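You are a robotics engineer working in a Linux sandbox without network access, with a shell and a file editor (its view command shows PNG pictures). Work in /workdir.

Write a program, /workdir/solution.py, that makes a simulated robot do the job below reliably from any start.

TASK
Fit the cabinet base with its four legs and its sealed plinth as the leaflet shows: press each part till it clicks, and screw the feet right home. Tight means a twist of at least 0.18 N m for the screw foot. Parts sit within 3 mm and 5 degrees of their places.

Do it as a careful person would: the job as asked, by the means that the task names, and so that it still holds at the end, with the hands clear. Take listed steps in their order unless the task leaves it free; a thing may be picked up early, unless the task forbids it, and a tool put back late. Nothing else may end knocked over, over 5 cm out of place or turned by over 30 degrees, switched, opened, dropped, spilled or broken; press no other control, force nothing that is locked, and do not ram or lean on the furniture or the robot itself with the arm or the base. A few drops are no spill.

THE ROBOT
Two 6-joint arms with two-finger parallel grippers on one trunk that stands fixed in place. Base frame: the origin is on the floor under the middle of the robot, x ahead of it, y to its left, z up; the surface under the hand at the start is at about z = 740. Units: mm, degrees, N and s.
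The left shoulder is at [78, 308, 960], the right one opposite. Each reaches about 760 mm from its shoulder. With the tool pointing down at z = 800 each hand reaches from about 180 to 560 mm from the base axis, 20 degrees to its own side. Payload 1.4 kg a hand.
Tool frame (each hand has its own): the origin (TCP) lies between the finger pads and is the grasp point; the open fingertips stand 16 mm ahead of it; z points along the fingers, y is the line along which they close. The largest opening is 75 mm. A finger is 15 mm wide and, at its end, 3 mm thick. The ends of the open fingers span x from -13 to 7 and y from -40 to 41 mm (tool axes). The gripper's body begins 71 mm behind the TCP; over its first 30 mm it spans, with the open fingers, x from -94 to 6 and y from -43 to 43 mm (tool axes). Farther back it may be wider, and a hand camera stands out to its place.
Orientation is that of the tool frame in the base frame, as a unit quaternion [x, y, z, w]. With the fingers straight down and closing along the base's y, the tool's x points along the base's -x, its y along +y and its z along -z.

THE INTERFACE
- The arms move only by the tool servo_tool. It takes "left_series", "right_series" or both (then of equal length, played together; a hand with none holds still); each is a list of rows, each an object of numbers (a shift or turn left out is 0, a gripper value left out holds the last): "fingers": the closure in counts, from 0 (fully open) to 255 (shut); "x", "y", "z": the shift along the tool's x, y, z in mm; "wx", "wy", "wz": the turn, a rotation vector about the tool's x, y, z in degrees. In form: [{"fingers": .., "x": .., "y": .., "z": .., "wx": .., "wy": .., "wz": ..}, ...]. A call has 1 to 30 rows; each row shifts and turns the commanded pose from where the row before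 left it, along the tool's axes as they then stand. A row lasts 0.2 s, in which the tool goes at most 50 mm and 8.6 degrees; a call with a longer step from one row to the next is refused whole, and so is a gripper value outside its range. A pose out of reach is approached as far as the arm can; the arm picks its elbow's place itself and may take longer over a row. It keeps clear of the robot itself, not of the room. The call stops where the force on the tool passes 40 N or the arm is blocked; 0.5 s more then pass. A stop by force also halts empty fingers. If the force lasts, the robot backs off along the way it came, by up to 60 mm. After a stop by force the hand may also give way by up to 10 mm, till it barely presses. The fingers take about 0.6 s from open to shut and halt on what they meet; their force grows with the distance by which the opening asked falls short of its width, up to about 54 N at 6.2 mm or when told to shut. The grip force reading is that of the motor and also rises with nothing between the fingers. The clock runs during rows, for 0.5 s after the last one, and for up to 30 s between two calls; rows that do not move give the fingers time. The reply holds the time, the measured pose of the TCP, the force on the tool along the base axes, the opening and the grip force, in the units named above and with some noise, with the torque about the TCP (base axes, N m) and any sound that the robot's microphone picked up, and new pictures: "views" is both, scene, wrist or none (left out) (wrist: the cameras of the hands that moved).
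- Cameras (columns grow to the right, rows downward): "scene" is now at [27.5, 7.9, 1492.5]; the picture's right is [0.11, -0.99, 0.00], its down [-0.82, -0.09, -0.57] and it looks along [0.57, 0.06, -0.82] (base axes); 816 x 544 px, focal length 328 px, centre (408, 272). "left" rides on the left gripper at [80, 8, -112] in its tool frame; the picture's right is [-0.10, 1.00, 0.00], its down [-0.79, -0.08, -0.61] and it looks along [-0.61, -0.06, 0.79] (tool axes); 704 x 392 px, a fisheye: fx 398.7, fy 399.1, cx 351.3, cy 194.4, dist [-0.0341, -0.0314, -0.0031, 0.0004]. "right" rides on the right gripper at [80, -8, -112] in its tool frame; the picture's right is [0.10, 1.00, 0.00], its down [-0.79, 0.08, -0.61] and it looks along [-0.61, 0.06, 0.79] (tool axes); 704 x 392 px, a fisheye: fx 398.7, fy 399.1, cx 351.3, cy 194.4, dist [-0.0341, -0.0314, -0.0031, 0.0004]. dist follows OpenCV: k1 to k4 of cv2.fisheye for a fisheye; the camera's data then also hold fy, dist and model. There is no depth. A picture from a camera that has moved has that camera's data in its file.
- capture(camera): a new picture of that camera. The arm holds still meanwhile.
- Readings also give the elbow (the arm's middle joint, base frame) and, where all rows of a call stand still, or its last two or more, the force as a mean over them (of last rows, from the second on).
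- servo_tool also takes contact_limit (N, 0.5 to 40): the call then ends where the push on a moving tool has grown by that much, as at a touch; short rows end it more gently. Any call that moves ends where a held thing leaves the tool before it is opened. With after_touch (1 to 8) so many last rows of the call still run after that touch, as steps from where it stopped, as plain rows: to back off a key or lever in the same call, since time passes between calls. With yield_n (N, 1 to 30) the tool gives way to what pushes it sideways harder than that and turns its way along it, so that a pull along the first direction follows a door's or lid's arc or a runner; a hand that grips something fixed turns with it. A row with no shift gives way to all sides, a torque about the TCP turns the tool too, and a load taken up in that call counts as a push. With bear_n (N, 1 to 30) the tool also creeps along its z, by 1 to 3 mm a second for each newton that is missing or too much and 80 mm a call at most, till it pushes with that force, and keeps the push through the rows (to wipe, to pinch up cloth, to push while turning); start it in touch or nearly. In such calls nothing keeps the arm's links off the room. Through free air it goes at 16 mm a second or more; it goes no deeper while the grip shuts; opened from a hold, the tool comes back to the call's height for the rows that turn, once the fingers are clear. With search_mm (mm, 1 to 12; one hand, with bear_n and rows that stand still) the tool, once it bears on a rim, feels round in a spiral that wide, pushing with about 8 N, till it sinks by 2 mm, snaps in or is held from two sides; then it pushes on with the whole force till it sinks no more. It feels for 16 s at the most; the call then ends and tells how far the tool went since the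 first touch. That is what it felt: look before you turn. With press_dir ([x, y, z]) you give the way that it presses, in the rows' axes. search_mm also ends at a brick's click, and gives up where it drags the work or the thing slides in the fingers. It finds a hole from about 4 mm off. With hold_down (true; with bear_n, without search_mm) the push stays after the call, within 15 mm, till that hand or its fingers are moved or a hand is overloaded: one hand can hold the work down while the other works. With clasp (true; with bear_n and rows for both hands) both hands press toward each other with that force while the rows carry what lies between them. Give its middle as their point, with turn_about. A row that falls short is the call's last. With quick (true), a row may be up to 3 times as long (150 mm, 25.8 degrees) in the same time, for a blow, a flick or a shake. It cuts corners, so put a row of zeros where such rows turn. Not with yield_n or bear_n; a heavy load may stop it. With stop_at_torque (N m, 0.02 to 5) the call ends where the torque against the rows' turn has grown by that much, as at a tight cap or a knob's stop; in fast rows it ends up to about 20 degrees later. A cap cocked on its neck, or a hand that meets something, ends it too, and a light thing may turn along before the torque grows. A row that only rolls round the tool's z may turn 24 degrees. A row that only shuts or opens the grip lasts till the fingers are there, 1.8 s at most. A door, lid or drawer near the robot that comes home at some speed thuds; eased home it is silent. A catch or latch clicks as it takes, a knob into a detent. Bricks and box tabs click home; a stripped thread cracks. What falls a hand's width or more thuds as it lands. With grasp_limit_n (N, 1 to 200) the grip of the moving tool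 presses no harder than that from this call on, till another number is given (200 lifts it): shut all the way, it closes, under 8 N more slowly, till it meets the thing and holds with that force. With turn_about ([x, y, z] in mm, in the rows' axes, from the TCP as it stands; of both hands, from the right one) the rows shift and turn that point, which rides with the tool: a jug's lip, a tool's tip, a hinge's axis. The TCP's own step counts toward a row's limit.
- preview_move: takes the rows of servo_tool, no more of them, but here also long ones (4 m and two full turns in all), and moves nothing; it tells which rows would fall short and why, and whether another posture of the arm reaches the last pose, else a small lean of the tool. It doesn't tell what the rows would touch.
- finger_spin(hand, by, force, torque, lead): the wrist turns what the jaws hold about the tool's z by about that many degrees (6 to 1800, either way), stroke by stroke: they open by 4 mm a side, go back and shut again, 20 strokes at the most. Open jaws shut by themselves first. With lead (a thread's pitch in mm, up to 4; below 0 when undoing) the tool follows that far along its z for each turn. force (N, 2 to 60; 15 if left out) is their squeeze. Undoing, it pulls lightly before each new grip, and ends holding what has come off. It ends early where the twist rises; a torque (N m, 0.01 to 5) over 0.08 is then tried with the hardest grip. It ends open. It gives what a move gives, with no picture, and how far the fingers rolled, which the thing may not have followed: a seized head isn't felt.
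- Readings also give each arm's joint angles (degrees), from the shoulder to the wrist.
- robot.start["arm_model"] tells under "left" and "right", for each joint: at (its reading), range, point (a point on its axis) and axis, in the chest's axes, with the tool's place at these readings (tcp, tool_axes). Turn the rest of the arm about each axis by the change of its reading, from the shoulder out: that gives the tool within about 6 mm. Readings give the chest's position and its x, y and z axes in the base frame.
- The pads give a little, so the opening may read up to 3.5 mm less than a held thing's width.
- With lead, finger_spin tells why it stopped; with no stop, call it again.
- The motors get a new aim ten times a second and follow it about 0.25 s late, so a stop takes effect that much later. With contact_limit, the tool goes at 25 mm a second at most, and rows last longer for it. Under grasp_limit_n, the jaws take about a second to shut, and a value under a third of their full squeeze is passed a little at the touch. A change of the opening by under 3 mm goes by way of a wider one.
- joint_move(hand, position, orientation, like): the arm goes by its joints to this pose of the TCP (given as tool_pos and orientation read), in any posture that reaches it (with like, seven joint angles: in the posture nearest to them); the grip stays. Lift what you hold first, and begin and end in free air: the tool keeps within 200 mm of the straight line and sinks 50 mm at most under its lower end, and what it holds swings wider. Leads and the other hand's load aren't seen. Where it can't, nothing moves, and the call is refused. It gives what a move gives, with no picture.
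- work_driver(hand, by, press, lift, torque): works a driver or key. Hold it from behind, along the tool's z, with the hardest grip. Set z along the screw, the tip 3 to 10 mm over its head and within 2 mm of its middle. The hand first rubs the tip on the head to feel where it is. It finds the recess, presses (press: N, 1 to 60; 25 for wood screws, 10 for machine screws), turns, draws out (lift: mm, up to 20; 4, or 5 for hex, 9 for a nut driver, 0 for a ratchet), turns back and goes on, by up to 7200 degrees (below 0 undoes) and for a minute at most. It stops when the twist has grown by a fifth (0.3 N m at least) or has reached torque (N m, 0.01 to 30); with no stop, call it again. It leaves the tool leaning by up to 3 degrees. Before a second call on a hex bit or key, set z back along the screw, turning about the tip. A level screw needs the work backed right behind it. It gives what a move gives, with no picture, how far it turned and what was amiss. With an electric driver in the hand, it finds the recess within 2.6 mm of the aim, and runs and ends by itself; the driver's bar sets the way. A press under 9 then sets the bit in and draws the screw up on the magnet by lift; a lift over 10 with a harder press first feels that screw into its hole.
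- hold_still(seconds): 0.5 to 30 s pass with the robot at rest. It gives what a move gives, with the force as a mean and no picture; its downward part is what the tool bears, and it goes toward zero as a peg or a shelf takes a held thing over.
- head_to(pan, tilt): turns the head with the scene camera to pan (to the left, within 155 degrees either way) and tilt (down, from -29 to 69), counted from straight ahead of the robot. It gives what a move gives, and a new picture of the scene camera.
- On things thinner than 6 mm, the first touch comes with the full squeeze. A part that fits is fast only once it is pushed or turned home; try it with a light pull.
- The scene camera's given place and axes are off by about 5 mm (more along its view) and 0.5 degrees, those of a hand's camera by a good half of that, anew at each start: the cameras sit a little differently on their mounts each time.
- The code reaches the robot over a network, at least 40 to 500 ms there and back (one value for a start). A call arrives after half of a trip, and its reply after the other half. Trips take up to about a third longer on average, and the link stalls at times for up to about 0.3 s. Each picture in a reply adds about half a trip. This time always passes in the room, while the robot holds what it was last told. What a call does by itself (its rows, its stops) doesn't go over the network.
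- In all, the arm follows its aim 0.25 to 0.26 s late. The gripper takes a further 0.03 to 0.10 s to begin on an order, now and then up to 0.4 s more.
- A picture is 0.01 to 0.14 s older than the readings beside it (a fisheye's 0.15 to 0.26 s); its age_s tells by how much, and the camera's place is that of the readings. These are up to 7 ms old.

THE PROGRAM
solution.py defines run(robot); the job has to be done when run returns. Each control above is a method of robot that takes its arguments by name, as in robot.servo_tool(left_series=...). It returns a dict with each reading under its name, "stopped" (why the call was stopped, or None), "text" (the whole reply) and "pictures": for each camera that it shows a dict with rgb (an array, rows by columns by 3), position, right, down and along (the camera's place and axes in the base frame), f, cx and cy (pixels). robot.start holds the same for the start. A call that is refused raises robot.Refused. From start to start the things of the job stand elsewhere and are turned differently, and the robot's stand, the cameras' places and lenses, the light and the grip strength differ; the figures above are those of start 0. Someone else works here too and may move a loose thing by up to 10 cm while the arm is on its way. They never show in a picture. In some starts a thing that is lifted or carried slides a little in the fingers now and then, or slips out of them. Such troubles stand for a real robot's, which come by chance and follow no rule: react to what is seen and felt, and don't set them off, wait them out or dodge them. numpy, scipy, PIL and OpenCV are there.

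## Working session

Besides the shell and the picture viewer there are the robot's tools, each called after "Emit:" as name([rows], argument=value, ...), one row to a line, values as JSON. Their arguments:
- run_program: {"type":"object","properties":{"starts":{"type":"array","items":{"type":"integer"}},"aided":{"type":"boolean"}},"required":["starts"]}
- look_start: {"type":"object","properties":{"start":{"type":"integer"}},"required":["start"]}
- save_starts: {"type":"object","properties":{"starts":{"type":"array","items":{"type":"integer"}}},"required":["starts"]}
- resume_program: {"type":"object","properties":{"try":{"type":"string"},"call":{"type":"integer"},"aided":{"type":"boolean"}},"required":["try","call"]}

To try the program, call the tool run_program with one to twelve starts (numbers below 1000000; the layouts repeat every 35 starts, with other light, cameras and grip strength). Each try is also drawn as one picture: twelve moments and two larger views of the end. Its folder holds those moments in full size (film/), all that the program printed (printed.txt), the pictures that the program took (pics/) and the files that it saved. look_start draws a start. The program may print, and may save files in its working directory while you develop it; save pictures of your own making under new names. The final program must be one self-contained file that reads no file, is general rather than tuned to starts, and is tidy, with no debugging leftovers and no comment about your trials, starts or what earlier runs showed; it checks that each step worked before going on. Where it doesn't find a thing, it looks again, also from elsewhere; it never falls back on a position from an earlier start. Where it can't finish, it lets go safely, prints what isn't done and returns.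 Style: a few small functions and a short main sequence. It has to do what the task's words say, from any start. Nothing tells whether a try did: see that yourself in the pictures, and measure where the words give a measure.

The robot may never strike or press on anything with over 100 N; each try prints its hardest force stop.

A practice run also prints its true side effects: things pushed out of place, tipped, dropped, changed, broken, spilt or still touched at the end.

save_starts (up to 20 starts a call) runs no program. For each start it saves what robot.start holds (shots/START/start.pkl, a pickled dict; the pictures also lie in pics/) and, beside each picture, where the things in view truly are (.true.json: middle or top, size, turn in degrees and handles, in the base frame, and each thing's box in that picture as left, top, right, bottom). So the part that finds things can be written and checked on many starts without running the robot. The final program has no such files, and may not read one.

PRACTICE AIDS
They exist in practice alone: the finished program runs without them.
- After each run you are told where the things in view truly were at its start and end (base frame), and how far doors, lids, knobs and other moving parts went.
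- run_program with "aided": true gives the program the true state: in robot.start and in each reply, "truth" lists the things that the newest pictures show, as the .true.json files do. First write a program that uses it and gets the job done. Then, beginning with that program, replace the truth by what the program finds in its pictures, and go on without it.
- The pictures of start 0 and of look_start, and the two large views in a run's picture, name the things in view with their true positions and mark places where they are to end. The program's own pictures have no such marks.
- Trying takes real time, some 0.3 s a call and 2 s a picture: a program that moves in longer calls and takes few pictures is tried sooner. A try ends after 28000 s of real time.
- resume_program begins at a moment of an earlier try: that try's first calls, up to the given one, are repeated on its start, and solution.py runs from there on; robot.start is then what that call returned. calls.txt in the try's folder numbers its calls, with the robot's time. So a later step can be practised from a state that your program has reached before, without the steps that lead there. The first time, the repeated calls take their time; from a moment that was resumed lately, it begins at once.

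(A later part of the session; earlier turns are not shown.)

```bash
cd /workdir && cat src/c_views.py src/d_arm.py
```

```text
# ---------------------------------------------------------------- pictures and model fitting

def sample(image, pixels):
    if not pixels.size:
        return np.zeros(pixels.shape[:-1] + image.shape[2:])
    flat = np.float32(pixels).reshape(-1, pixels.shape[-2], 2)
    values = cv2.remap(image, flat, None, cv2.INTER_LINEAR, borderMode=cv2.BORDER_REPLICATE)
    return values.reshape(pixels.shape[:-1] + image.shape[2:])


class View:
    """A picture with its lens, the camera's pose and a mask of the pixels that can be used."""

    def __init__(self, picture):
        self.raw = picture["rgb"]
        self.focal = np.array([picture["f"], picture.get("fy", picture["f"])])
        self.centre = np.array([picture["cx"], picture["cy"]]) - 0.5
        self.lens = np.r_[picture["dist"][::-1], 1] if "dist" in picture else None
        self.T = aligned(picture["position"], np.array(picture["along"]), picture["down"])
        self.free = np.zeros(self.raw.shape[:2], np.float32)
        self.free[3:-3, 3:-3] = 1

    @property
    @lru_cache(6)
    def rgb(self):
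        return cv2.GaussianBlur(np.float32(self.raw), (0, 0), 0.7)

    def project(self, points):
        local = (np.asarray(points) - self.T[:3, 3]) @ self.T[:3, :3]
        across, depth = local[..., :2], local[..., 2:]
        if self.lens is None:
            return across / np.maximum(depth, 1) * self.focal + self.centre
        radius = norm(across, axis=-1, keepdims=True) + 1e-9
        angle = np.minimum(np.arctan2(radius, depth), 1.3)
        return across / radius * angle * np.polyval(self.lens, angle ** 2) * self.focal + self.centre

    def rays(self, pixels):
        flat = (np.asarray(pixels) - self.centre) / self.focal
        radius = norm(flat, axis=-1, keepdims=True) + 1e-9
        angle = np.arctan(radius)
        for _ in range(0 if self.lens is None else 12):
            angle = radius / np.polyval(self.lens, angle ** 2)
        return np.concatenate([flat / radius * np.sin(angle), np.cos(angle)], -1) @ self.T[:3, :3].T

    def on_level(self, pixels, height):
        """Where the pixels' rays meet a level plane."""
        rays = self.rays(pixels)
        return self.T[:3, 3] + rays * (height - self.T[2, 3]) / np.minimum(rays[..., 2:], -0.01)

    def sees(self, points):
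        return sample(self.free, self.project(points)) > 0.9

    def tones(self, bare):
        """Maps of the picture's warmth and brightness, which are 0 and 1 at points of bare table."""
        colours = sample(self.rgb, self.project(bare))[self.sees(bare)]
        table = np.median(colours if len(colours) > 9 else self.rgb[self.free > 0], 0) + 10
        red, green, blue = np.moveaxis((self.rgb + 10) / table, 2, 0)
        return (red - blue) / (red + blue), green.copy()

    @lru_cache(6)
    def slopes(self, blur):
        """The direction of the brightness gradient; its length nears 1 on a distinct edge."""
        grey = cv2.GaussianBlur(np.sqrt(self.rgb.mean(2) + 20), (0, 0), blur)
        change = np.dstack(np.gradient(grey)[::-1]) * (blur + 1)
        size = np.sqrt((change ** 2).sum(2) + 0.15 ** 2)
        return np.float32(change * (self.free / size)[..., None])

    def hide(self, points, margin):
        """Masks out the hull of some points."""
        hull = cv2.convexHull(np.int32(self.project(points).round()))
        cv2.fillConvexPoly(self.free, hull, 0)
        cv2.polylines(self.free, [hull], True, 0, 2 * margin)


def moved_edges(edges, T):
    """Edge samples carried by a pose, or by each of a stack of poses."""
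    turned = [edges[:, k:k + 3] @ np.swapaxes(T[..., :3, :3], -1, -2) for k in (0, 3, 6)]
    return np.concatenate([turned[0] + T[..., None, :3, 3], *turned[1:], 0 * turned[0][..., :1] + edges[:, 9:]], -1)


def unscreened(eye, points, screens):
    """Which of the points lie behind none of the screening things."""
    clear = np.ones(len(points), bool)
    for thing in screens:
        starts, sight, radius = carry(inv(thing.T), points), unit(eye - points) @ thing.T[:3, :3], thing.shape.radius
        near = clear & (norm(np.cross(starts, sight), axis=1) < radius)
        if near.any():
            starts, sight = starts[near], sight[near]
            skip = np.maximum(2, -(starts * sight).sum(1, keepdims=True) - radius)
            clear[near] = ~thing.shape.blocks(starts + skip * sight, sight, 2 * radius, 2 + radius / 50)
    return clear


def seen_edges(view, shape, T, screens=(), anywhere=False):
    """The shape's edge samples in the base frame, without those behind the screening things."""
    eye = view.T[:3, 3]
    edges = moved_edges(shape.edges(carry(inv(T), eye)), T)
    edges = edges[view.sees(edges[:, :3]) | anywhere]
    return edges[unscreened(eye, edges[:, :3], screens)]


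def edge_pixels(view, edges):
    """The samples' pixels, with the edges' tangents and outward normals in the picture."""
    points = edges[..., :3]
    at = view.project(points)
    along = unit(view.project(points + 0.1 * edges[..., 3:6]) - at)
    normal = along[..., ::-1] * [1, -1]
    normal[((view.project(points + 0.1 * edges[..., 6:9]) - at) * normal).sum(-1) < 0] *= -1
    return at, along, normal


def match_edges(view, edges, reach):
    """For each edge sample: its normal in the picture, the pixel of the likeliest edge along
    that normal, and how distinct that edge is (0 to 1)."""
    (at, along, normal), polarity = edge_pixels(view, edges), edges[:, 9:]
    steps = np.arange(-reach - 1.5, reach + 1.6, 0.5)
    line = at[:, None] + steps[:, None] * normal[:, None]
    colour = np.mean([sample(view.rgb, line + k * along[:, None]) for k in (-2.4, -0.8, 0.8, 2.4)], 0)
    change, steps = colour[:, 4:] - colour[:, :-4], steps[3:-3]
    size = norm(change, axis=2) / np.sqrt(colour[:, 2:-2].mean(2) + 20)
    before, here, after = size[:, :-2], size[:, 1:-1], size[:, 2:]
    peak = (here >= before) & (here > after) & (change[:, 1:-1].sum(2) * polarity >= 0)
    merit = peak * np.sqrt(here) * np.exp(-0.7 * (steps / reach) ** 2)
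    pick = np.arange(len(at)), merit.argmax(1)
    bend = np.minimum(before[pick] - 2 * here[pick] + after[pick], -1e-6)
    found = at + normal * (steps[pick[1]] + np.clip((before - after)[pick] / bend / 4, -1, 1))[:, None]
    distinct = peak[pick] * here[pick] ** 2 / (here[pick] ** 2 + 1)
    return normal, found, distinct * (sample(view.free, found) > 0.9)


def edge_slopes(view, edges, T):
    """How far (px) a twist of T moves each edge sample along its normal in the picture."""
    at, _, normal = edge_pixels(view, edges)
    moved = np.array([carry(T @ twist(step) @ inv(T), edges[:, :3]) for step in np.eye(6) * 0.01])
    return ((view.project(moved) - at) * normal).sum(2).T / 0.01


def edge_equations(view, edges, T, reach):
    """The misses (px) of the edge samples, their slopes and their weights."""
    normal, found, weight = match_edges(view, edges, reach)
    return ((view.project(edges[:, :3]) - found) * normal).sum(1), edge_slopes(view, edges, T), weight


@dataclass
class Fit:
    T: np.ndarray
    support: float           # the share of the model's edges that the pictures bear out
    count: int               # how many edge samples there were
    information: np.ndarray  # the inverse covariance of a twist of T


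def fit(views, shape, T, spread, reaches=(8, 5, 3, 2), screens=(), prior=None):
    """Fits a shape's pose to the pictures' edges.  The spread tells how far the pose may stray
    from the prior one (else from T): turns about, and shifts along, the outer axes."""
    prior = T if prior is None else prior
    axes = np.kron(np.eye(2), prior[:3, :3].T) * spread
    stiffness = inv(axes @ axes.T + np.diag([0, 0, 50 * bool(shape.rings), 0, 0, 0]))
    for reach in reaches:
        sets = [(view, seen_edges(view, shape, T, screens)) for view in views]
        sets = [edge_equations(view, edges, T, reach) for view, edges in sets if len(edges) > 11]
        if not sets:
            return Fit(T, 0.0, 0, stiffness)
        miss, slope, distinct = map(np.concatenate, zip(*sets))
        strayed, step = untwist(inv(prior) @ T), np.zeros(6)
        for scale in np.array([0.8, 0.5, 0.35, 0.3, 0.3]) * reach:
            weight = distinct / (1 + ((miss + slope @ step) / scale / 1.5) ** 2) ** 2 / (2 * scale) ** 2
            information = slope.T @ (slope * weight[:, None]) + stiffness
            step = -solve(information, slope.T @ (weight * miss) + stiffness @ strayed)
        T = T @ twist(step)
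    return Fit(T, float(np.mean(distinct * np.exp(-((miss + slope @ step) / 1.3) ** 2))), len(miss), information)


def best_fit(fits):
    return max(fits, key=lambda found: found.support)


def likeliest(views, shape, T, moves, blur, count=1, screens=()):
    """Tries small moves of a shape against pictures; gives the best scores with their poses."""
    moves, score = np.array(moves), 0
    for view in views:
        edges = seen_edges(view, shape, T, screens, anywhere=True)
        edges = edges[::1 + len(edges) // 150]
        at, along, normal = edge_pixels(view, moved_edges(edges, moves))
        slopes = sample(view.slopes(blur), at)
        across, askew = (slopes * normal).sum(2), (slopes * along).sum(2)
        score += (np.where(edges[:, 9], across * edges[:, 9], abs(across)) - abs(askew) / 2).sum(1) / (len(edges) + 1)
    return [(score[k], moves[k] @ T) for k in np.argsort(-score)[:count]]


def disc(radius, step):
    """A grid of points on a level disc."""
    steps = np.arange(-(radius // step), radius // step + 1) * step
    return np.array([(x, y, 0) for x, y in product(steps, steps) if np.hypot(x, y) <= radius + step / 2])


def slide(view, shape, T, radius, blur, screens=()):
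    """Slides a shape across the picture by up to a radius (px); gives the best score and pose."""
    eye = aligned(view.T[:3, 3], T[:3, 3] - view.T[:3, 3], view.T[:3, 1])
    moves = eye @ np.array([turn(np.degrees(swing)) for swing in disc(radius, 1.5 * blur) / view.focal[0]]) @ inv(eye)
    return likeliest([view], shape, T, moves, blur, 1, screens)[0]


# ---------------------------------------------------------------- one arm

JOINTS = [0, 1, 3, 4, 5, 6]                           # where the six joints are in the readings
UPRIGHT = np.array([0, 0, 90, 0, 90, 0])              # the readings from which angles count here
LINKS = np.array([(20, 0, 0), (0, 0, 264), (245, 0, 60), (74, 0, 0), (0, 0, 0)], float)
FLANGE = twist([0, 90, 0, 166.3, 0, -44])
STIFFNESS = np.radians([80, 80, 80, 11, 10, 10]) * 1000   # N mm a degree
SLACK = np.array([0.28, 0.7, 0.55, 0.42, 0.45, 0.42])     # lag from friction
BACKLASH = np.array([0.17, 0.05, 0, 0.02, 0.055, 0.065])
SAG = np.array([0, 0.18, 0, 0.5, 1.1, 0])                 # for each 100 mm of the hand's lever
FINGER = np.array([(16, -7, 2.5), (3, -16, 4.8), (-10, -25, 7), (-28, -40, 14),
                   (-50, -70, 23), (-62, -94, 24)])   # sections: z, x of the back edge, thickness
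OPEN = 75.0
PINCH = np.array([0, 0, 9.0])    # the point of the tool that is laid on a gripped thing


def finger_corners(side, opening, sections):
    return np.array([(x, side * (opening / 2 + y), z) for z, back, thick in sections
                     for x in np.linspace(6, back, 2 + int(-back // 12)) for y in (0, thick)])


@cache
def hand_balls(opening):
    """Balls (x, y, z, radius) that stand for the hand, in its tool frame."""
    fingers = np.vstack([finger_corners(side, opening, FINGER) for side in (-1, 1)])
    body = [(x, y, -82, 20) for x in (-12, -44, -76) for y in (-28, 0, 28)]
    return np.vstack([np.c_[fingers, np.zeros(len(fingers))], body,
                      [(-44, 0, -125, 34), (20, 0, -125, 14), (50, 0, -125, 14), (90, 0, -124, 27)]])


def rows_between(A, B):
    step = untwist(inv(A) @ B)
    count = int(max(norm(step[:3]) / 8.4, norm(step[3:]) / 48)) + 1
    marks = [twist(step * k / count) for k in range(count + 1)]
    return [dict(zip(("wx", "wy", "wz", "x", "y", "z"), untwist(inv(a) @ b).tolist()))
            for a, b in zip(marks, marks[1:])]


class Arm:
    """One arm: its calibrated kinematics, its camera, and moves that allow for joint friction."""

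    def __init__(self, robot, side):
        self.robot, self.side = robot, side
        self.outward = 1 if side == "left" else -1
        self.base = np.array([60, 300 * self.outward, 960.0])
        self.signs = np.array([-self.outward, 1, 1, 1, self.outward, -self.outward])
        ranges = np.array(robot.start["arm_model"][side]["range"])[JOINTS]
        self.limits = np.sort((ranges.T - UPRIGHT) * self.signs, 0)
        self.errors = np.zeros((4, 6))  # the joints' offsets and sags, twists of the base and the camera
        self.lean, self.play = np.zeros(6), np.zeros(6)   # taken-up friction and backlash
        self.held, self.grip, self.span = None, None, 0   # the thing in the hand, its pose there, its width
        self.clicks = 0
        self.watching = False   # whether it stands ready to look at the other hand's work
        self.read(robot.start)
        self.aim = self.q.copy()
        self.mount = inv(self.frames(self.q)[-1]) @ View(robot.start["pictures"][side]).T

    # kinematics

    def frames(self, q):
        T, frames = np.eye(4), []
        for link, axis, angle in zip([self.base, *LINKS], (Z, Y, Y, Y, Z, X), q):
            T = T @ pose(cv2.Rodrigues(axis * np.radians(angle))[0], link)
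            frames.append(T)
        return np.array(frames + [T @ FLANGE])

    def jacobian(self, q, point=(0, 0, 0)):
        """How a point of the tool (mm) and the tool's turn follow each joint, per radian."""
        frames = self.frames(q)
        axes = frames[range(6), :3, [2, 1, 1, 1, 2, 0]]
        return np.c_[np.cross(axes, carry(frames[-1], point) - frames[:6, :3, 3]), axes].T

    def sag(self, angles):
        return -(SAG + self.errors[1]) * self.jacobian(angles, (-35, 0, -100))[2] / 100

    def true_frames(self, q):
        angles = q + self.errors[0]
        mounting = shift(self.base) @ twist(self.errors[2]) @ shift(-self.base)
        return mounting @ self.frames(angles + self.sag(angles))

    def tool_at(self, q):
        return self.true_frames(q)[-1]

    def camera_at(self, q):
        return self.tool_at(q) @ twist(self.errors[3]) @ self.mount

    @property
    def tool(self):
        return self.tool_at(self.q + self.play)

    def joints_for(self, T, margin=0.0):
        """The joint angles for a tool pose, or None where it is out of reach."""
        flange = inv(shift(self.base) @ twist(self.errors[2])) @ T @ inv(FLANGE)
        wrist = flange[:3, 3]
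        plane = turn(Z * heading(wrist))[:3, :3].T
        wrist, (ahead, across, _) = plane @ wrist, (plane @ flange[:3, :3]).T
        pitch, yaw = np.degrees([np.arctan2(-ahead[2], ahead[0]), np.arcsin(ahead[1] * 0.999999)])
        pitch = wrapped(pitch - 45) + 45
        across = (turn(Y * pitch) @ turn(Z * yaw))[:3, :3].T @ across
        span = wrist - LINKS[0] - turn(Y * pitch)[:3, :3] @ LINKS[3]
        upper, fore, length = norm(LINKS[1]), norm(LINKS[2]), norm(span)
        if not 100 < length < upper + fore - 1 - 2.5 * margin:
            return None
        rise = heading(span[::2])
        lift = np.degrees(np.arccos((upper ** 2 + length ** 2 - fore ** 2) / (2 * upper * length)))
        droop = np.degrees(np.arccos((fore ** 2 + length ** 2 - upper ** 2) / (2 * fore * length)))
        shoulder, forearm = 90 - rise - lift, droop - rise + heading(LINKS[2, ::2])
        angles = np.array([-heading(plane[:, 0]), shoulder, forearm - shoulder, pitch - forearm,
                           yaw, heading(across[1:])])
        q = angles - self.errors[0] - self.sag(angles)
        return q if ((q > self.limits[0] + margin) & (q < self.limits[1] - margin)).all() else None

    def reach(self, T):
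        q = self.joints_for(T)
        if q is None:
            raise Setback(f"out of the {self.side} arm's reach")
        return q

    def line(self, A, B, step=10.0, margin=0.0):
        """The joint angles along a straight move of the tool, or None."""
        way = untwist(inv(A) @ B)
        count = int(max(norm(way[3:]), 3 * norm(way[:3])) / step) + 1
        path = [self.joints_for(A @ twist(way * (k + 1) / count), margin) for k in range(count)]
        return None if any(q is None for q in path) else path

    def balls(self, q, opening):
        frames = self.true_frames(q)
        hand, (elbow, wrist, knuckle) = hand_balls(round(opening)), frames[2:5, :3, 3]
        links = np.vstack([np.linspace(elbow, wrist, 5), knuckle, knuckle + 40 * frames[4, :3, 2]])
        return np.vstack([np.c_[carry(frames[-1], hand[:, :3]), hand[:, 3]], np.c_[links, [42] * 7]])

    # talking to the robot

    def read(self, reply):
        q = (np.array(reply[self.side + "_joint angles"])[JOINTS] - UPRIGHT) * self.signs
        slope = np.radians(self.jacobian(q)[:3])
        miss = reply[self.side + "_tool_pos"] - self.frames(q)[-1, :3, 3]
        self.q = q + slope.T @ solve(slope @ slope.T + 12 * np.eye(3), miss)
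        self.width = reply[self.side + "_grip_width"]
        self.force = np.array(reply.get(self.side + "_mean force", reply[self.side + "_force"]))
        self.torque = np.array(reply[self.side + "_torque"])
        self.clicks += any(sound in reply["text"] for sound in ("snap", "click")) - ("pop" in reply["text"])

    def send(self, aims, opening=None, rest=1, **options):
        """Leads the command through these joint angles, one to a row."""
        poses = [self.frames(aim)[-1] for aim in [self.aim, *aims]]
        rows = [row for A, B in zip(poses, poses[1:]) for row in rows_between(A, B)]
        rows += [{"x": 0.0} for _ in range(rest)]
        if opening is not None:
            rows[0]["fingers"] = round(255 * (1 - min(opening, OPEN) / OPEN))
        for aim in aims:
            lean = self.lean + aim - self.aim
            self.aim, self.lean = aim, np.clip(lean, -SLACK, SLACK)
            self.play = np.clip(self.play - (lean - self.lean), -BACKLASH, BACKLASH)
        for first in range(0, len(rows), 30):
            reply = self.robot.servo_tool(**{self.side + "_series": rows[first:first + 30]}, **options)
            self.read(reply)
            if reply["stopped"]:
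                self.aim, self.lean = self.q.copy(), np.zeros(6)
                return reply["stopped"]
        return None

    def lead_for(self, q, point, force, torque=(0, 0, 0)):
        """How far the command has to lead for a point of the tool to exert a force and torque (N mm)."""
        return self.jacobian(q, point).T @ np.r_[force, torque] / STIFFNESS

    def burden(self, q):
        return self.lead_for(q, self.grip[:3, 3], self.held.shape.weight * Z) if self.held else np.zeros(6)

    def follow(self, path, opening=None, load=None, **options):
        """Moves through these joint angles, each joint led by as much as friction holds it back.
        A load is a further lead that builds up against a contact; a move without one ends in
        free air, and so tells how far the robot's command has drifted."""
        aims, lean, last = [], self.lean, self.q + self.play
        for q in path:
            lean = np.clip(lean + SLACK * (q - last) / 0.1, -SLACK, SLACK)
            aims.append(q + (0 if load is None else load) + self.burden(q) + lean * (1 + BACKLASH / SLACK))
            last = q
        stopped = self.send(aims, opening, **options)
        if stopped and "stop_at_torque" not in options:
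            raise Setback(f"the {self.side} arm was {stopped}")
        if load is None:
            self.aim = self.aim + 0.6 * np.clip(self.q + self.play - last, -1.5, 1.5)
        return stopped

    def move(self, T, step=10.0, opening=None, load=None):
        """Moves the tool straight to a pose, by a step (mm) a row."""
        path = self.line(self.tool, T, step)
        if path is None:
            raise Setback(f"out of the {self.side} arm's reach")
        self.follow(path, opening, load)

    def settle(self, T, within=2.0):
        for _ in range(3):
            if apart(T, self.tool) > within and norm(self.force) < 8:
                self.move(T)

    def hop(self, T):
        """Lifts the tool and lowers it straight to a pose.  Every joint comes in from one side,
        so that friction acts alike in each hop."""
        end = self.reach(T)
        way = 3 * (end - self.reach(shift(-5 * Z) @ T))
        detour = np.where(way < -0.02, -1, 1) * np.maximum(2 * SLACK - 0.75 * abs(way), 0)
        shares = np.linspace(1, 0, 9)[:, None]
        self.follow([end + way / 2, *(end + shares * way + np.maximum(shares - 0.25, 0) / 0.75 * detour)])

    def relax(self):
        self.send(list(np.linspace(self.aim, self.q, 3)[1:]))
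        self.lean = np.zeros(6)

    def set_fingers(self, opening, **options):
        self.send([], opening, rest=2, **options)

    def look(self):
        view = View(self.robot.capture(camera=self.side)["pictures"][self.side])
        view.q = self.q + self.play
        return self.register(view, self.width)

    def hide_in(self, view):
        """Masks this arm in another camera's view."""
        balls = self.balls(self.q, self.width)
        corners = balls[:, None, :3] + balls[:, None, 3:] * np.vstack([np.eye(3), -np.eye(3)])
        for piece in (corners[:-20], corners[-20:-7], corners[-7:]):
            view.hide(piece.reshape(-1, 3), 3)
        return view

    def register(self, view, opening, margin=3):
        """Gives a view its calibrated pose and masks the hand in it."""
        view.T, view.tool = self.camera_at(view.q), self.tool_at(view.q)
        for side, k in product((-1, 1), range(len(FINGER) - 1)):
            view.hide(carry(view.tool, finger_corners(side, opening, FINGER[k:k + 2])), margin)
        view.hide(carry(view.tool, list(product((6, -94), (-62, 0, 62), (-61, -100)))), margin)
        return view
```

```bash
cd /workdir && cat src/e_bench.py src/f_calibrate.py
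```

```text
# ---------------------------------------------------------------- the bench: keeping clear

READY = np.array([0, 0, 15, 65, 0, 0.0])    # a posture with the hand high above the bench
STRETCHED = np.array([-180, -180, -55, -180, -70, -180])   # no route goes below these joint angles
CHANCE = np.random.default_rng(0)


class Bench:
    """The arms and what is known of the things around them."""

    def __init__(self, robot):
        self.robot = robot
        self.arms = [Arm(robot, "left"), Arm(robot, "right")]
        self.things = [Thing(STAND, np.eye(4))]
        self.panel = None
        self.table, self.bare = None, None    # the table's corners, and the points of it that lie bare
        self.scene_error = np.eye(4)
        self.lost_at = TABLE * Z + 400 * X    # where a thing was last missed
        self.searched = False                 # whether it has been looked for since

    def other(self, arm):
        return self.arms[arm is self.arms[0]]

    def all(self, *shapes):
        return [thing for thing in self.things if thing.shape in shapes]

    def around(self, thing):
        """The other things that may hide some of this one."""
        return [other for other in self.things
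                if other is not thing and apart(other.T, thing.T) < other.shape.radius + thing.shape.radius + 100]

    def lose(self, thing):
        self.things.remove(thing)
        self.lost_at, self.searched = thing.at, False
        return Setback(f"the {thing.shape.name} is not where it was")

    def clearance(self, balls, ignore=()):
        """For each set of balls, the gap to the table and to the things on it."""
        balls = np.array(balls)
        gaps = np.minimum(balls[..., 2] - TABLE, BODY.distance(balls[..., :3])) - balls[..., 3]
        for thing in self.things:
            if thing in ignore or any(thing is arm.held for arm in self.arms):
                continue
            near = norm(balls[..., :3] - thing.at, axis=-1) < thing.shape.radius + 70
            if near.any():
                gap = thing.shape.distance(carry(inv(thing.T), balls[near][:, :3])) - balls[near][:, 3]
                gaps[near] = np.minimum(gaps[near], gap)
        return gaps.min(-1)

    def move_panel(self, T):
        change = T @ inv(self.panel.T)
        for thing in self.things:
            if thing.seat is not None:
                thing.T = change @ thing.T

    def scene(self):
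        view = View(self.robot.capture(camera="scene")["pictures"]["scene"])
        view.T = view.T @ self.scene_error
        for arm in self.arms:
            arm.hide_in(view)
        view.hide(STAND.points, 4)
        return view


def gap_between(some, others):
    return (norm(some[..., None, :3] - others[:, :3], axis=-1) - some[..., 3:] - others[:, 3]).min((-1, -2))


def loaded_balls(arm, q, opening):
    """The arm's balls, with those of the thing that it holds."""
    balls = arm.balls(q, opening)
    if arm.held is None:
        return balls
    points = arm.held.shape.points
    points = carry(arm.tool_at(q) @ arm.grip, points[::max(3, len(points) // 150)])
    return np.vstack([balls, np.c_[points, np.full(len(points), 2)]])


def joint_path(start, goal, step):
    count = int(np.max(abs(goal - start) * [1.4, 1.4, 1, 0.8, 0.7, 0.6]) / step) + 2
    share = np.arange(1, count + 1) / count
    return list(start + np.outer(share - np.sin(2 * np.pi * share) / 9, goal - start))


def ways_up(arm, q):
    """This posture and some above it."""
    T = arm.tool_at(q)
    inward = unit((arm.base - T[:3, 3]) * [1, 1, 0])
    raised = [arm.joints_for(shift(up * Z + back * inward) @ T, 1)
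              for up, back in ((50, 0), (50, 30), (110, 0), (110, 50), (160, 100))]
    ready = [np.r_[q[0], READY[1:5], q[5]], np.r_[q[0], -20, 25, 50, 0, q[5]]]
    return [q] + [posture for posture in raised if posture is not None] + ready


def ways_round(arm, start, goal):
    """Some random postures on the first half of a way."""
    postures = start + np.outer(CHANCE.uniform(0, 0.6, 10), goal - start) + CHANCE.normal(0, 14, (10, 6))
    return list(np.clip(postures - [0, 10, 0, 0, 0, 0], np.maximum(arm.limits[0] + 4, STRETCHED), arm.limits[1] - 4))


def route(bench, arm, goal, opening):
    """A short route by way of two postures that keeps clear of everything."""
    other = bench.other(arm)
    other_balls = loaded_balls(other, other.q, other.width)[::-2]

    def gaps(path):
        balls = np.array([loaded_balls(arm, q, opening) for q in path])
        return np.minimum(bench.clearance(balls), gap_between(balls[:, ::-2], other_balls))

    def wanted_gap(q):
        T = arm.tool_at(q)
        return min(18, *(gap - 3 + apart(T, end) / 9 for end, gap in ends))

    def clear(a, b):
        path = joint_path(a, b, 3)
        return all((gaps(part) > [wanted_gap(q) for q in part]).all() for part in (path[::-5], path))

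    ends = list(zip((arm.tool_at(arm.q), arm.tool_at(goal)), gaps([arm.q, goal])))
    exits, entries, new_exits, new_entries = [], [], ways_up(arm, arm.q), ways_up(arm, goal)
    for _ in range(12):
        new_exits = [q for q in new_exits if len(exits) < 12 and clear(arm.q, q)]
        new_entries = [q for q in new_entries if len(entries) < 20 and clear(goal, q)]
        entries += new_entries
        routes = [[arm.q, a, b, goal] for a, b in [*product(new_exits, entries), *product(exits, new_entries)]]
        for stops in sorted(routes, key=lambda stops: norm(np.diff(stops, axis=0), axis=1).sum()):
            if clear(*stops[1:3]):
                return stops
        exits += new_exits
        new_exits, new_entries = ways_round(arm, arm.q, goal), ways_round(arm, goal, arm.q)
    raise Setback(f"no clear route for the {arm.side} arm")


def travel(bench, arm, goal, opening=None):
    """Takes the arm through free air to these joint angles."""
    stops = route(bench, arm, goal, max(arm.width, opening or 0))
    step, arm.watching = 4.5 if arm.held else 7, False
    arm.follow([q for a, b in zip(stops, stops[1:]) if a is not b for q in joint_path(a, b, step)], opening)


def park(bench, arm):
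    goal = READY + [75 * arm.outward, 0, 0, 0, 0, 0]
    if abs(goal - arm.q).max() > 5:
        travel(bench, arm, goal)


def vantages(bench, arm, point, distances, gap=30, leans=(-25, 0, 25)):
    """Postures in free air from which the hand's camera looks at a point."""
    other = bench.other(arm)
    other_balls, postures = loaded_balls(other, other.q, other.width), []
    for yaw, pitch, lean, distance in product(range(-150, 151, 30), (-15, 5, 25), leans, distances):
        T = shift(point) @ downward(yaw, pitch) @ turn(X * lean)
        q = arm.joints_for(T @ shift(distance * np.array([0.42, 0, -0.9]) - arm.mount[:3, 3]), 6)
        if q is not None and arm.tool_at(q)[2, 3] > TABLE + 125:
            balls = arm.balls(q, OPEN)
            if min(bench.clearance(balls), gap_between(balls, other_balls)) > gap:
                postures.append(q)
    return postures


# ---------------------------------------------------------------- calibration on the panel

CELL = 2.0   # mm a pixel of a plan view
CELLS = np.dstack(np.meshgrid(np.arange(1800 / CELL), np.arange(850 / CELL)))


def plan_points(cells, height):
    cells = np.asarray(cells, float)
    return np.stack([100 + CELL * cells[..., 1], CELL * cells[..., 0] - 900, 0 * cells[..., 0] + height], -1)


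def plan_view(view, image, height):
    """An image of the scene as a map of the level plane at this height."""
    return sample(image, view.project(plan_points(CELLS, height)))


def patches(mask, least):
    """The pixels of each connected patch of a mask, the largest first."""
    count, labels, stats, _ = cv2.connectedComponentsWithStats(np.uint8(mask))
    order = sorted(range(1, count), key=lambda k: -stats[k, 4])
    return [np.argwhere(labels == k)[:, ::-1] for k in order if stats[k, 4] >= least]


def box_around(cells, height):
    """The pose (x along its length), length and width of the least rectangle round a patch."""
    a, b, c, _ = plan_points(cv2.boxPoints(cv2.minAreaRect(np.float32(cells))), height)
    short, long = sorted((a - b, c - b), key=norm)
    return aligned((a + c) / 2, Z, np.cross(Z, long)), norm(long), norm(short)


def find_panel(view):
    """The panel's pose in a scene picture, found by what shows of its blue stripe."""
    red, _, blue = np.moveaxis(plan_view(view, view.rgb, TABLE + 18), 2, 0)
    stripes = [box_around(cells, TABLE + 18) for cells in patches((blue > 1.5 * red) & (blue > 80), 150)]
    poses = [T @ turn(Z * angle) @ shift((x, -124, 0)) for T, length, width in stripes if length < 330 and width < 35
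             for angle in (0, 180) for x in range(-120, 121, 20) if abs(x) < 170 - length / 2]
    poses = sorted((slide(view, PANEL, T, 7, 1.5) for T in poses), key=lambda guess: guess[0])[-6:]
    fits = [fit([view], PANEL, T, (0.6, 0.6, 5, 20, 20, 10), (6, 4, 3, 2)) for _, T in poses]
    return best_fit(fits).T if fits and best_fit(fits).support > 0.4 else None


def calibration_views(bench, arm):
    """Pictures of the panel from postures that differ as much as they can."""
    options = [q for q in vantages(bench, arm, bench.panel.at, (310, 370, 440), 45) if arm.tool_at(q)[2, 3] > 900]
    if len(options) < 10:
        raise Setback("the panel is out of reach")
    chosen = [options[len(options) // 2]]
    while len(chosen) < 10:
        chosen.append(max(options, key=lambda q: norm((q - chosen) * [1, 1, 1, 1, 1, 0.5], axis=1).min()))
    views = []
    for q in sorted(chosen, key=lambda q: q[5]):
        travel(bench, arm, q, OPEN)
        views.append(arm.look())
    park(bench, arm)
    return views


def find_fingers(arm, views):
    """Corrects the camera's mount by where the open fingers appear."""
    marks = []
    for side in (-1, 1):
        for a, b, out, step in [((6, 2.9, 13), (6, 6.8, -9), Y, 1.5), ((6, 10.85, -20), (6, 20.1, -42), Y, 3),
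                                ((-8.5, 0, 13), (-34.5, 0, -25), -Y, 3), ((6, 0.3, 15.2), (6, 1.8, 15.2), Z, 0.3)]:
            mirror, gap = np.array([1, side, 1]), Y * OPEN / 2
            marks.append(line_edge((a + gap) * mirror, (b + gap) * mirror, out * mirror, step, 1))
    fingers = Shape("fingers", boxes=[(-7, 6, -40, 40, -50, 16)], marks=np.vstack(marks))
    mean = copy(views[0])
    mean.raw, mean.free, mean.T = np.mean([view.raw for view in views], 0), np.ones_like(mean.free), arm.mount
    found = fit([mean], fingers, slide(mean, fingers, np.eye(4), 24, 2)[1], (0.2, 0.2, 0.2, 3, 3, 3),
                (12, 8, 5, 3, 2, 2), prior=np.eye(4))
    if found.support < 0.5:
        raise Setback(f"the {arm.side} camera does not show the fingers")
    arm.mount = inv(found.T) @ arm.mount


def adjust(bench, sightings):
    """Fits both arms' errors and the panel's place to the sightings (arm, view, fit) of the panel."""
    spread = np.r_[0.7, 6, 6, np.tile(np.r_[0.5, 0.7, 1.2, 3, 3, 3, 0.01, 0.1, 0.15, 0.25, 0.3, 0.3,
                                            0.5, 0.8, 0.01, 7, 5, 4, [0.3] * 3, [0.5] * 3], 2)]
    start, x = bench.panel.T, np.r_[0, 0, 0, np.ravel([arm.errors for arm in bench.arms])]
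    scatter = np.diag([0.1, 0.1, 0.1, 0.5, 0.5, 0.5]) ** 2
    scales = [np.linalg.cholesky(inv(2 * inv(found.information) + scatter)).T for _, _, found in sightings]

    def misses(x):
        bench.panel.T = start @ twist([0, 0, x[0], x[1], x[2], 0])
        bench.arms[0].errors, bench.arms[1].errors = x[3:].reshape(2, 4, 6)
        return np.array([scale @ untwist(inv(arm.camera_at(view.q) @ inv(view.T) @ found.T) @ bench.panel.T)
                         for scale, (arm, view, found) in zip(scales, sightings)])

    for tolerance in (100, 20, 6, 4, 4):
        miss = misses(x)
        slope = np.array([(misses(x + step) - miss).ravel() / 0.01 for step in 0.01 * np.eye(len(x))])
        weight = np.repeat(1 / (1 + (norm(miss, axis=1) / tolerance) ** 2), 6)
        x = x - solve(slope * weight @ slope.T + np.diag(spread ** -2.0),
                      slope @ (weight * miss.ravel()) + x / spread ** 2)
    return norm(misses(x), axis=1)


def calibrate(bench, scene):
    """Calibrates both arms, their cameras and the scene camera on the panel."""
    seen, sightings, wide = bench.panel.T, [], (8, 8, 8, 40, 40, 40)
    bench.panel.T = level(seen, TABLE + 18)
    for arm in bench.arms:
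        views = calibration_views(bench, arm)
        find_fingers(arm, views)
        for view in views:
            arm.register(view, OPEN)
            guesses = [slide(view, PANEL, seen @ turn(Z * angle), 72, 4)[1] for angle in (-5, 0, 5)]
            fits = [fit([view], PANEL, guess, wide, (20, 14, 10, 6, 3, 2)) for guess in guesses]
            sightings.append((arm, view, max(fits, key=lambda found: found.support)))
    adjust(bench, [sighting for sighting in sightings if sighting[2].support > 0.55])
    sightings = [(arm, arm.register(view, OPEN), fit([view], PANEL, bench.panel.T, wide)) for arm, view, _ in sightings]
    misses = adjust(bench, sightings)
    print('calib', misses, untwist(bench.panel.T))  #DBG
    if np.median(misses.reshape(2, -1), 1).max() > 5:
        raise Setback("the arms could not be calibrated on the panel")
    bench.scene_error = inv(scene.T) @ bench.panel.T @ inv(seen) @ scene.T
```

```bash
cd /workdir && cat src/g_survey.py
```

```text
# ---------------------------------------------------------------- finding the large things

def best_boxes(plan, height, length, width, count):
    """The poses of the level rectangles of a plan view that stand out most from all round them."""
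    plan, long, wide, best = cv2.pyrDown(np.float32(plan)), round(length / CELL / 2), round(width / CELL / 2), []
    for angle in np.arange(0, 180, 1.5):
        warp = cv2.getRotationMatrix2D((225, 106), angle, 1) + [[0, 0, 25], [0, 0, 144]]
        turned = cv2.warpAffine(plan, warp, (500, 500), borderMode=cv2.BORDER_REPLICATE)
        sides, ends = cv2.blur(turned, (long, 3)), cv2.blur(turned, (3, wide))
        score = (cv2.blur(turned, (long, wide | 1))
                 - np.maximum(*(np.roll(sides, way * (wide // 2 + 3), 0) for way in (-1, 1))) * 0.8
                 - sum(np.roll(ends, way * (long // 2 + 2), 1) for way in (-1, 1)) * 0.1)
        for _ in range(count):
            _, top, _, at = cv2.minMaxLoc(score)
            best.append((-top, angle, plan_points(2 * cv2.invertAffineTransform(warp) @ [*at, 1], height)))
            cv2.circle(score, at, 35, -1, -1)
    poses = []
    for _, angle, centre in sorted(best, key=lambda box: box[0]):
        if all(norm(centre - T[:3, 3]) > width + 30 for T in poses):
            poses.append(shift(centre) @ turn(Z * (90 - angle)))
    return poses[:count]


def opened(mask, size):
    return cv2.morphologyEx(np.uint8(mask), cv2.MORPH_OPEN, np.ones((size, size)))


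def grey_map(bench, view):
    """How much each pixel has the colour of the grey parts (0 to 1)."""
    warmth, brightness = view.tones(bench.bare)
    return (np.clip((-0.04 - warmth) / 0.05, 0, 1) * (warmth > -0.35) * (brightness < 0.95)).astype(np.float32)


def overview(bench):
    """A scene picture of the table's top alone, with the arms out of the way."""
    for arm in bench.arms:
        park(bench, arm)
    scene = bench.scene()
    warmth, brightness = scene.tones(bench.panel.at + disc(100, 4) * [2, 7, 0])
    plain = plan_view(scene, np.float32((abs(cv2.blur(warmth, (3, 3))) < 0.04) & (brightness > 0.6)), TABLE) > 0.5
    cells = patches(opened(plan_view(scene, warmth, TABLE) > 0, 5) | opened(plain, 9), 5000)
    points = [plan_points(patch, TABLE) for patch in cells]
    points = np.vstack([patch for patch in points if norm(patch.mean(0) - bench.panel.at) < 650])
    (x0, y0, _), (x1, y1, _) = np.percentile(points, (0.2, 99.5), axis=0)
    bench.table = np.array([(x0, y0, TABLE), (x0, y1, TABLE), (x1, y1, TABLE), (x1, y0, TABLE)])
    scene.free *= cv2.fillConvexPoly(0 * scene.free, np.int32(scene.project(bench.table)), 1)
    bare = plan_points(CELLS, TABLE)[::5, ::5][plain[::5, ::5]]
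    bench.bare = bare[scene.sees(bare)]
    return scene


def find_furnishings(bench, scene):
    """Finds the two trays and the leaflet, which the hands have to keep off."""
    warmth, brightness = scene.tones(bench.bare)
    from_panel = PANEL.distance(carry(inv(bench.panel.T), plan_points(CELLS, TABLE)))
    brown = np.clip((warmth - 0.02) / 0.06, 0, 1) + 0.6 * grey_map(bench, scene) * scene.free
    trays = best_boxes(plan_view(scene, brown, TABLE + 25) * (from_panel < 260), TABLE + 25, 320, 160, 2)
    bench.things += [Thing(TRAY, fit([scene], TRAY, T, (0.1, 0.1, 3, 9, 9, 0.1), (4, 3, 2)).T) for T in trays]
    paper = plan_view(scene, scene.free * (warmth < -0.08) * (brightness > 1), TABLE) * (from_panel > 25)
    for cells in patches(cv2.blur(paper, (7, 7)) > 0.45, 3000):
        points = plan_points(cells, TABLE)
        a, b = (points[np.argmin(points @ [1, side, 0])] for side in (-0.6, 0.6))
        if norm(a - b) > 300:
            bench.things.append(Thing(LEAFLET, aligned((a + b) / 2, Z, np.cross(a - b, Z))))


def find_long(bench, scene, shape):
    """Where the scene picture has the board, by its pale top edge, or the grey strip."""
    warmth, brightness = scene.tones(bench.bare)
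    if shape is STRIP:
        feature, height, size = grey_map(bench, scene) * (brightness > 0.35), 8, (324, 20)
    else:
        feature, height, size = np.clip(brightness - 6 * warmth - 1, 0, 0.7) * (brightness > 1), 96, (320, 16)
    feature = np.where(scene.free, feature, feature.max())
    T = best_boxes(plan_view(scene, feature, TABLE + height), TABLE + height, *size, 1)[0]
    return T @ shift(-46 * Z * (shape is BOARD))


# ---------------------------------------------------------------- finding the parts

WANTED = {SOCKET: 4, TUBE: 4, CLIP: 2, FOOT: 4, BOARD: 1, STRIP: 1}
SPINS = [turn(Z * angle) for angle in range(0, 360, 15)]
LEANS = [turn(Z * 137.5 * k) @ turn(Y * np.degrees(np.arccos(1 - k / 40))) for k in range(81)]


def dark_map(bench, view):
    return grey_map(bench, view) * np.clip((0.85 - view.tones(bench.bare)[1]) / 0.2, 0, 1)


def cream_map(bench, view):
    """The pixels of narrow pale things, as the clips are."""
    warmth, brightness = view.tones(bench.bare)
    size = int(18 * view.focal[0] / (view.T[2, 3] - TABLE))
    around = cv2.morphologyEx(brightness, cv2.MORPH_OPEN, np.ones((size, size)))
    return cv2.dilate(np.float32((warmth < -0.01) & (brightness > np.maximum(around + 0.3, 1.05))), None)


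LEGS = [SOCKET, TUBE, FOOT]
COLOURS = {SOCKET: dark_map, TUBE: dark_map, FOOT: dark_map, CLIP: cream_map}


def spots(bench, views, colour, least, unseen=0.3):
    """The places where the pictures show a colour that no known thing explains, the clearest first.
    What no picture shows counts as having the colour to some degree."""
    cells = plan_points(CELLS[::3, ::3], TABLE + 28)
    on_table = ((cells > bench.table[0]) & (cells < bench.table[2] - 40))[..., :2].all(2)
    handy = np.clip((950 - np.min([norm(cells - arm.base, axis=2) for arm in bench.arms], 0)) / 330, 0, 1)
    handy *= on_table & (bench.clearance(np.dstack([cells, 0 * handy])[:, :, None], bench.all(TRAY)) > 5)
    screens = [thing for thing in bench.things if thing.shape not in (TRAY, colour is dark_map and PANEL)]
    total, weight = 0.01 * unseen, 0.01
    for view in views:
        pixels, eye = view.project(cells), view.T[:3, 3]
        clear = on_table & view.sees(cells) & (unit(eye - cells)[..., 2] > 0.5)
        clear[clear] = unscreened(eye, view.on_level(pixels[clear], TABLE), screens)
        total, weight = total + clear * sample(colour(bench, view), pixels), weight + clear
    plan, found = cv2.blur(handy * total / weight, (5, 5)), []
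    while plan.max() > least:
        at = cv2.minMaxLoc(plan)[3]
        found.append(cells[at[::-1]])
        cv2.circle(plan, at, 8, 0, -1)
    return found


def look_over(bench, arm, points):
    """Hand pictures in which each of the points shows from near by, from two directions."""
    points, screens = np.reshape(points, (-1, 3)), bench.all(BOARD, LEAFLET, STAND, TUBE)
    postures = [q for point in points for q in vantages(bench, arm, point, (210, 270, 340))]
    if not postures:
        return []
    blank, sights, merits, views = arm.look(), [], [], []
    blank.free = cv2.erode(blank.free, np.ones((75, 75)))
    for q in postures:
        blank.T = arm.camera_at(q)
        sight = blank.T[:3, 3] - points
        clear = np.mean([unscreened(blank.T[:3, 3], points - down * Z, screens) for down in (0, 22)], 0) ** 2
        sights.append(unit(sight))
        merits.append(clear * blank.sees(points) * np.clip((420 - norm(sight, axis=1)) / 200, 0, CHANCE.uniform(0.7, 1)))
    sights, merits, wanted = np.array(sights), np.array(merits), np.full(len(points), 1.4)
    while (merits @ wanted).any():
        k = np.argmax(merits @ wanted / (150 + norm(postures - arm.q, axis=1)))
        try:
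            travel(bench, arm, postures[k], OPEN)
            views.append(arm.look())
            wanted = np.maximum(wanted - np.maximum(merits[k], 0.4) * (merits[k] > 0), 0)
            merits[((sights * sights[k]).sum(2) > np.cos(np.radians(28))) & (merits[k] > 0)] = 0
        except Setback:
            merits[k] = 0
    print('looked', arm.side, len(points), len(postures), len(views), wanted)  #DBG
    park(bench, arm)
    return views


def views_of(views, point, screens, count):
    """The views that show the surroundings of a point best."""
    def merit(view):
        around, eye = point + disc(20, 10), view.T[:3, 3]
        return np.mean(view.sees(around) & unscreened(eye, around, screens)) ** 2 / norm(eye - point)

    return [view for view in sorted(views, key=merit)[-count:] if merit(view) > 1 / 700]


def standing(shape, T, point):
    """The pose with these axes that rests on the level of a point."""
    return pose(T[:3, :3], point - (shape.points @ T[2, :3]).min() * Z)


def tint(bench, views, colour, screens):
    """Gives each view a map: 1 where it shows a colour, -1 where not, 0 where a known part is in the way."""
    for view in views:
        rest = copy(view)
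        rest.free = view.free.copy()
        for thing in screens:
            if thing.shape in WANTED:
                rest.hide(carry(thing.T, thing.shape.points), 1)
        view.colour = (2 * colour(bench, view) - 1) * rest.free


def coverage(view, points, moves):
    """For each move of a solid's points: how much more of its outline is filled with the colour than not."""
    bins = np.int32(view.project(points) * norm(points.mean(0) - view.T[:3, 3]) / view.focal[0] / 4) @ [1, 1000]
    points = points[np.unique(bins, return_index=True)[1]]
    return sample(view.colour, view.project(points @ moves[:, :3, :3].swapaxes(1, 2) + moves[:, None, :3, 3])).sum(1)


def guesses(views, shape, stances, moves, screens, count=1):
    """The likeliest poses of a shape, by colour and by edges, among some stances with small moves."""
    grid = CHANCE.uniform(shape.points.min(0), shape.points.max(0), (15000, 3))
    bulk, found = grid[shape.distance(grid) < 0], []
    fillings = [sum(coverage(view, carry(T, bulk), moves) for view in views) / 100 for T in stances]
    for filled, T in sorted(zip(fillings, stances), key=lambda pair: pair[0].max())[-30:]:
        best = moves[np.argsort(-filled)[:40]]
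        found += [(score + filled.max(), T) for score, T in likeliest(views, shape, T, best, 3, count, screens)]
    return [T for _, T in sorted(found, key=lambda guess: -guess[0])[:6]]


def agree(views, shape, T, screens):
    """Fits a pose to views that are a little out of register: to each by itself, and then to the fits."""
    lean, scatter = 8 if shape in LEGS else 0.5, np.diag([0.4, 0.4, 0.4, 2, 2, 2]) ** 2
    for reaches in (7, 5, 3), (4, 3, 2):
        starts = [slide(view, shape, T, 2 * reaches[0], 2, screens)[1] for view in views]
        fits = [fit([view], shape, start, (lean, lean, 8, 6, 6, 6), reaches, screens, T) for view, start in zip(views, starts)]
        weights = [inv(inv(found.information) + scatter) * (found.support + 0.01) ** 2 for found in fits]
        T = T @ twist(solve(sum(weights), sum(weight @ untwist(inv(T) @ found.T) for weight, found in zip(weights, fits))))
    return T


def borne_out(views, shape, poses, screens):
    """The best fit of some poses to several views, and its support."""
    best = 0, None
    for k, T in enumerate(poses):
        if k == 0 or 0.05 * k + 0.18 < best[0] < 0.7:
            T = agree(views, shape, T, screens)
            supports = [fit([view], shape, slide(view, shape, T, 7, 1.5, screens)[1], (1, 1, 1, 2, 2, 2), (4, 2), screens).support
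                        for view in views]
            seen, whole = ([len(seen_edges(view, shape, T, some)) for view in views] for some in (screens, ()))
            support = np.dot(supports, seen) / max(sum(seen), 0.7 * sum(whole), 180)
            best = (support, Thing(shape, T)) if support > best[0] else best
    return best


def identify(bench, views, point, shapes, stances):
    """The support for the part that the nearest views show at a point, and that part."""
    screens = bench.around(Thing(TUBE, shift(point)))
    tall = [thing for thing in screens if thing.shape not in (TRAY, PANEL)]
    views, found = views_of(views, point, screens, 3), [(0, None)]
    identify.views = views  #DBG
    moves = np.array([shift(step + up * Z) for step in disc(32, 4) for up in range(0, 25, 6)])
    tint(bench, views, COLOURS[shapes[0]], screens)
    for shape in shapes * (len(views) > 1):
        poses = [standing(shape, stance, np.r_[point[:2], TABLE]) for stance in stances]
        found.append(borne_out(views, shape, guesses(views, shape, poses, moves, tall, 1 + 5 // len(poses)), screens))
    return max(found, key=lambda item: item[0])


def ends_of(thing):
    return [carry(thing.T, (x, 0, thing.shape.top + 22)) for x in (-150, 150)]


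def hooks_shown(views, T, screens):
    """How much darker than the board's face the views are where a pose has the plates of its hooks."""
    plates, score = np.array(list(product((-121, -109, 109, 121), (-10,), (14, 21, 28)))), 0
    for view in views:
        seen, eye = slide(view, BOARD, T, 5, 1.5, screens)[1], view.T[:3, 3]
        hooks, face = carry(seen, plates), carry(seen, plates * [0.7, 1, 1])
        dark, pale = (sample(view.rgb, view.project(points)).sum(1) + 1 for points in (hooks, face))
        clear = view.sees(hooks) & view.sees(face) & unscreened(eye, hooks, screens) & unscreened(eye, face, screens)
        score += clear * np.maximum(unit(hooks - eye) @ T[:3, 1], 0) @ np.clip(0.75 - dark / pale, -0.25, 0.25)
    return score


def refine_long(bench, scene, views, thing):
    """Fits the board or the strip to near views of its ends; forgets it where they do not show it."""
    bench.things.remove(thing)
    views = list({view: 0 for end in ends_of(thing) for view in views_of(views, end, bench.things, 2)})
    moves = [twist([0, 0, *move]) for move in product((-2, -1, 0, 1, 2), range(-44, 45, 4), range(-12, 13, 3), (0,))]
    moves = thing.T @ moves @ inv(thing.T)
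    if len(views) < 2:
        return
    if thing.shape is STRIP:
        tint(bench, views, grey_map, bench.things)
        sight = scene.T[:3, 3] - thing.at
        on_tray = shift(25 * sight / sight[2]) @ thing.T
        poses = guesses(views, STRIP, [thing.T, on_tray], moves, bench.things, 5)
    else:
        poses = [[T for _, T in likeliest(views, BOARD, thing.T @ way, moves, 3, 3)] for way in SPINS[::12]]
        print('hooks', [round(hooks_shown([scene, *views], some[0], bench.things), 2) for some in poses])  #DBG
        poses = max(poses, key=lambda some: hooks_shown([scene, *views], some[0], bench.things))
    support, found = borne_out(views, thing.shape, poses, bench.things)
    print('long', thing.shape.name, round(support, 2), found and untwist(found.T)); refine_long.views = views  #DBG
    if support > 0.3:
        bench.things.append(resting(bench, found))


def resting(bench, thing):
    """Lifts a thing that seems to lie in the table or, with what is too wide for the holes, in a tray."""
    points = thing.shape.points
    wide = carry(thing.T, points[norm(points[:, :2], axis=1) > 17])
    depths = [-TRAY.distance(carry(inv(tray.T), wide)).min() - tilt(thing.T) / 2.5
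              for tray in bench.all(TRAY) if tilt(thing.T) < 10]
    return Thing(thing.shape, shift(max(0, TABLE - carry(thing.T, points)[:, 2].min() - 0.5, *depths) * Z) @ thing.T)


def lacking(bench, shape):
    return WANTED[shape] - sum(thing.shape is shape for thing in bench.things)


def name_parts(bench, scene, views, points, enough):
    """Adds the small parts that the views show near these points, the upright and clear ones first."""
    for kinds, stances, least in (LEGS, SPINS[:1], 0.62), ([CLIP], SPINS, 0.55), (LEGS, SPINS[:1], 0.58), (LEGS, LEANS, enough):
        def vacant(point, room):
            return all(norm(thing.at - point) > room for thing in bench.things if thing.shape.rings)

        shapes = [shape for shape in kinds if lacking(bench, shape)]
        places = [point for point in (shapes and spots(bench, [scene, *views], COLOURS[shapes[0]], 0.33))
                  if vacant(point, 38) and norm(points - point, axis=1).min() < 55]
        found = [identify(bench, views, point, shapes, stances)
                 for point in places[:4 + sum(lacking(bench, shape) for shape in shapes)]]
        for support, thing in sorted(found, key=lambda item: -item[0]):
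            if thing: print('part', thing.shape.name, round(support, 2), thing.at, round(tilt(thing.T)), support > least)  #DBG
            if support > least and lacking(bench, thing.shape) and vacant(thing.at, 25):
                bench.things.append(resting(bench, thing))


def suspects(bench, views, least, unseen):
    colours = {colour: 0 for shape, colour in COLOURS.items() if lacking(bench, shape)}
    return [point for colour in colours for point in spots(bench, views, colour, least, unseen)]


def search(bench, scene, views, points, enough):
    """Adds near views of some points, and of the long parts if they are lacking; notes what these show."""
    long = [Thing(shape, find_long(bench, scene, shape)) for shape in (BOARD, STRIP) if lacking(bench, shape)]
    bench.things += long
    points = [end for thing in long for end in ends_of(thing)] + points()
    for arm in bench.arms:
        views += look_over(bench, arm, [point for point in points if point[1] * arm.outward > 0])
    for thing in long:
        refine_long(bench, scene, views, thing)
    if points:
        name_parts(bench, scene, views, np.array(points), enough)


def survey(bench):
    """Looks for the parts whose places are not known, in likely places first and then in hidden ones."""
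    scene, views = overview(bench), []
    search(bench, scene, views, lambda: suspects(bench, [scene], 0.55, 0.3), 0.57)
    search(bench, scene, views, lambda: suspects(bench, [scene], 0.36, 0.3), 0.49)
    hidden = sorted(suspects(bench, [scene, *views], 0.33, 1), key=lambda point: norm(point - bench.lost_at))
    for k in range(0, len(hidden), 12):
        if any(lacking(bench, shape) for shape in COLOURS):
            search(bench, scene, views, lambda: hidden[k:k + 12], 0.43)


def missing(bench, scene):
    """The loose parts that a scene picture ought to show and does not."""
    def gone(thing):
        points = carry(thing.T, 0.7 * thing.shape.points)
        return (scene.sees(points).all() and sample(COLOURS[thing.shape](bench, scene), scene.project(points)).mean() < 0.2
                and unscreened(scene.T[:3, 3], points, bench.around(thing)).mean() > 0.6)

    return [thing for thing in bench.all(*COLOURS) if thing.seat is None and gone(thing)]


def panel_moved(bench, scene):
    """The panel's pose in a scene picture, if that is not where it is thought to be."""
    poses = [level(T, TABLE + 18) for T in (bench.panel.T, find_panel(scene)) if T is not None]
    seen = best_fit(fit([scene], PANEL, T, (0.3, 0.3, 2, 3, 3, 1), (3, 2), bench.all(BOARD, *LEGS)) for T in poses)
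    moved = seen.support > 0.55 and abs(carry(seen.T, HOLES) - carry(bench.panel.T, HOLES)).max() > 5
    if moved: print('panel moved', seen.support, untwist(inv(bench.panel.T) @ seen.T))  #DBG
    return [seen.T] if moved else []


def take_stock(bench, shape):
    """Checks that the panel and the loose parts are where they were, and finds those that are not.
    What seems amiss while the arms are in the way is looked at again without them."""
    scene = bench.scene()
    if panel_moved(bench, scene) or missing(bench, scene):
        scene = overview(bench)
        for T in panel_moved(bench, scene):
            bench.move_panel(T)
        for thing in missing(bench, scene):
            print('gone', thing.shape.name, thing.at)  #DBG
            bench.lose(thing)
    if not bench.searched or all(thing.home for thing in bench.all(shape)):
        survey(bench)
        bench.searched = True
```

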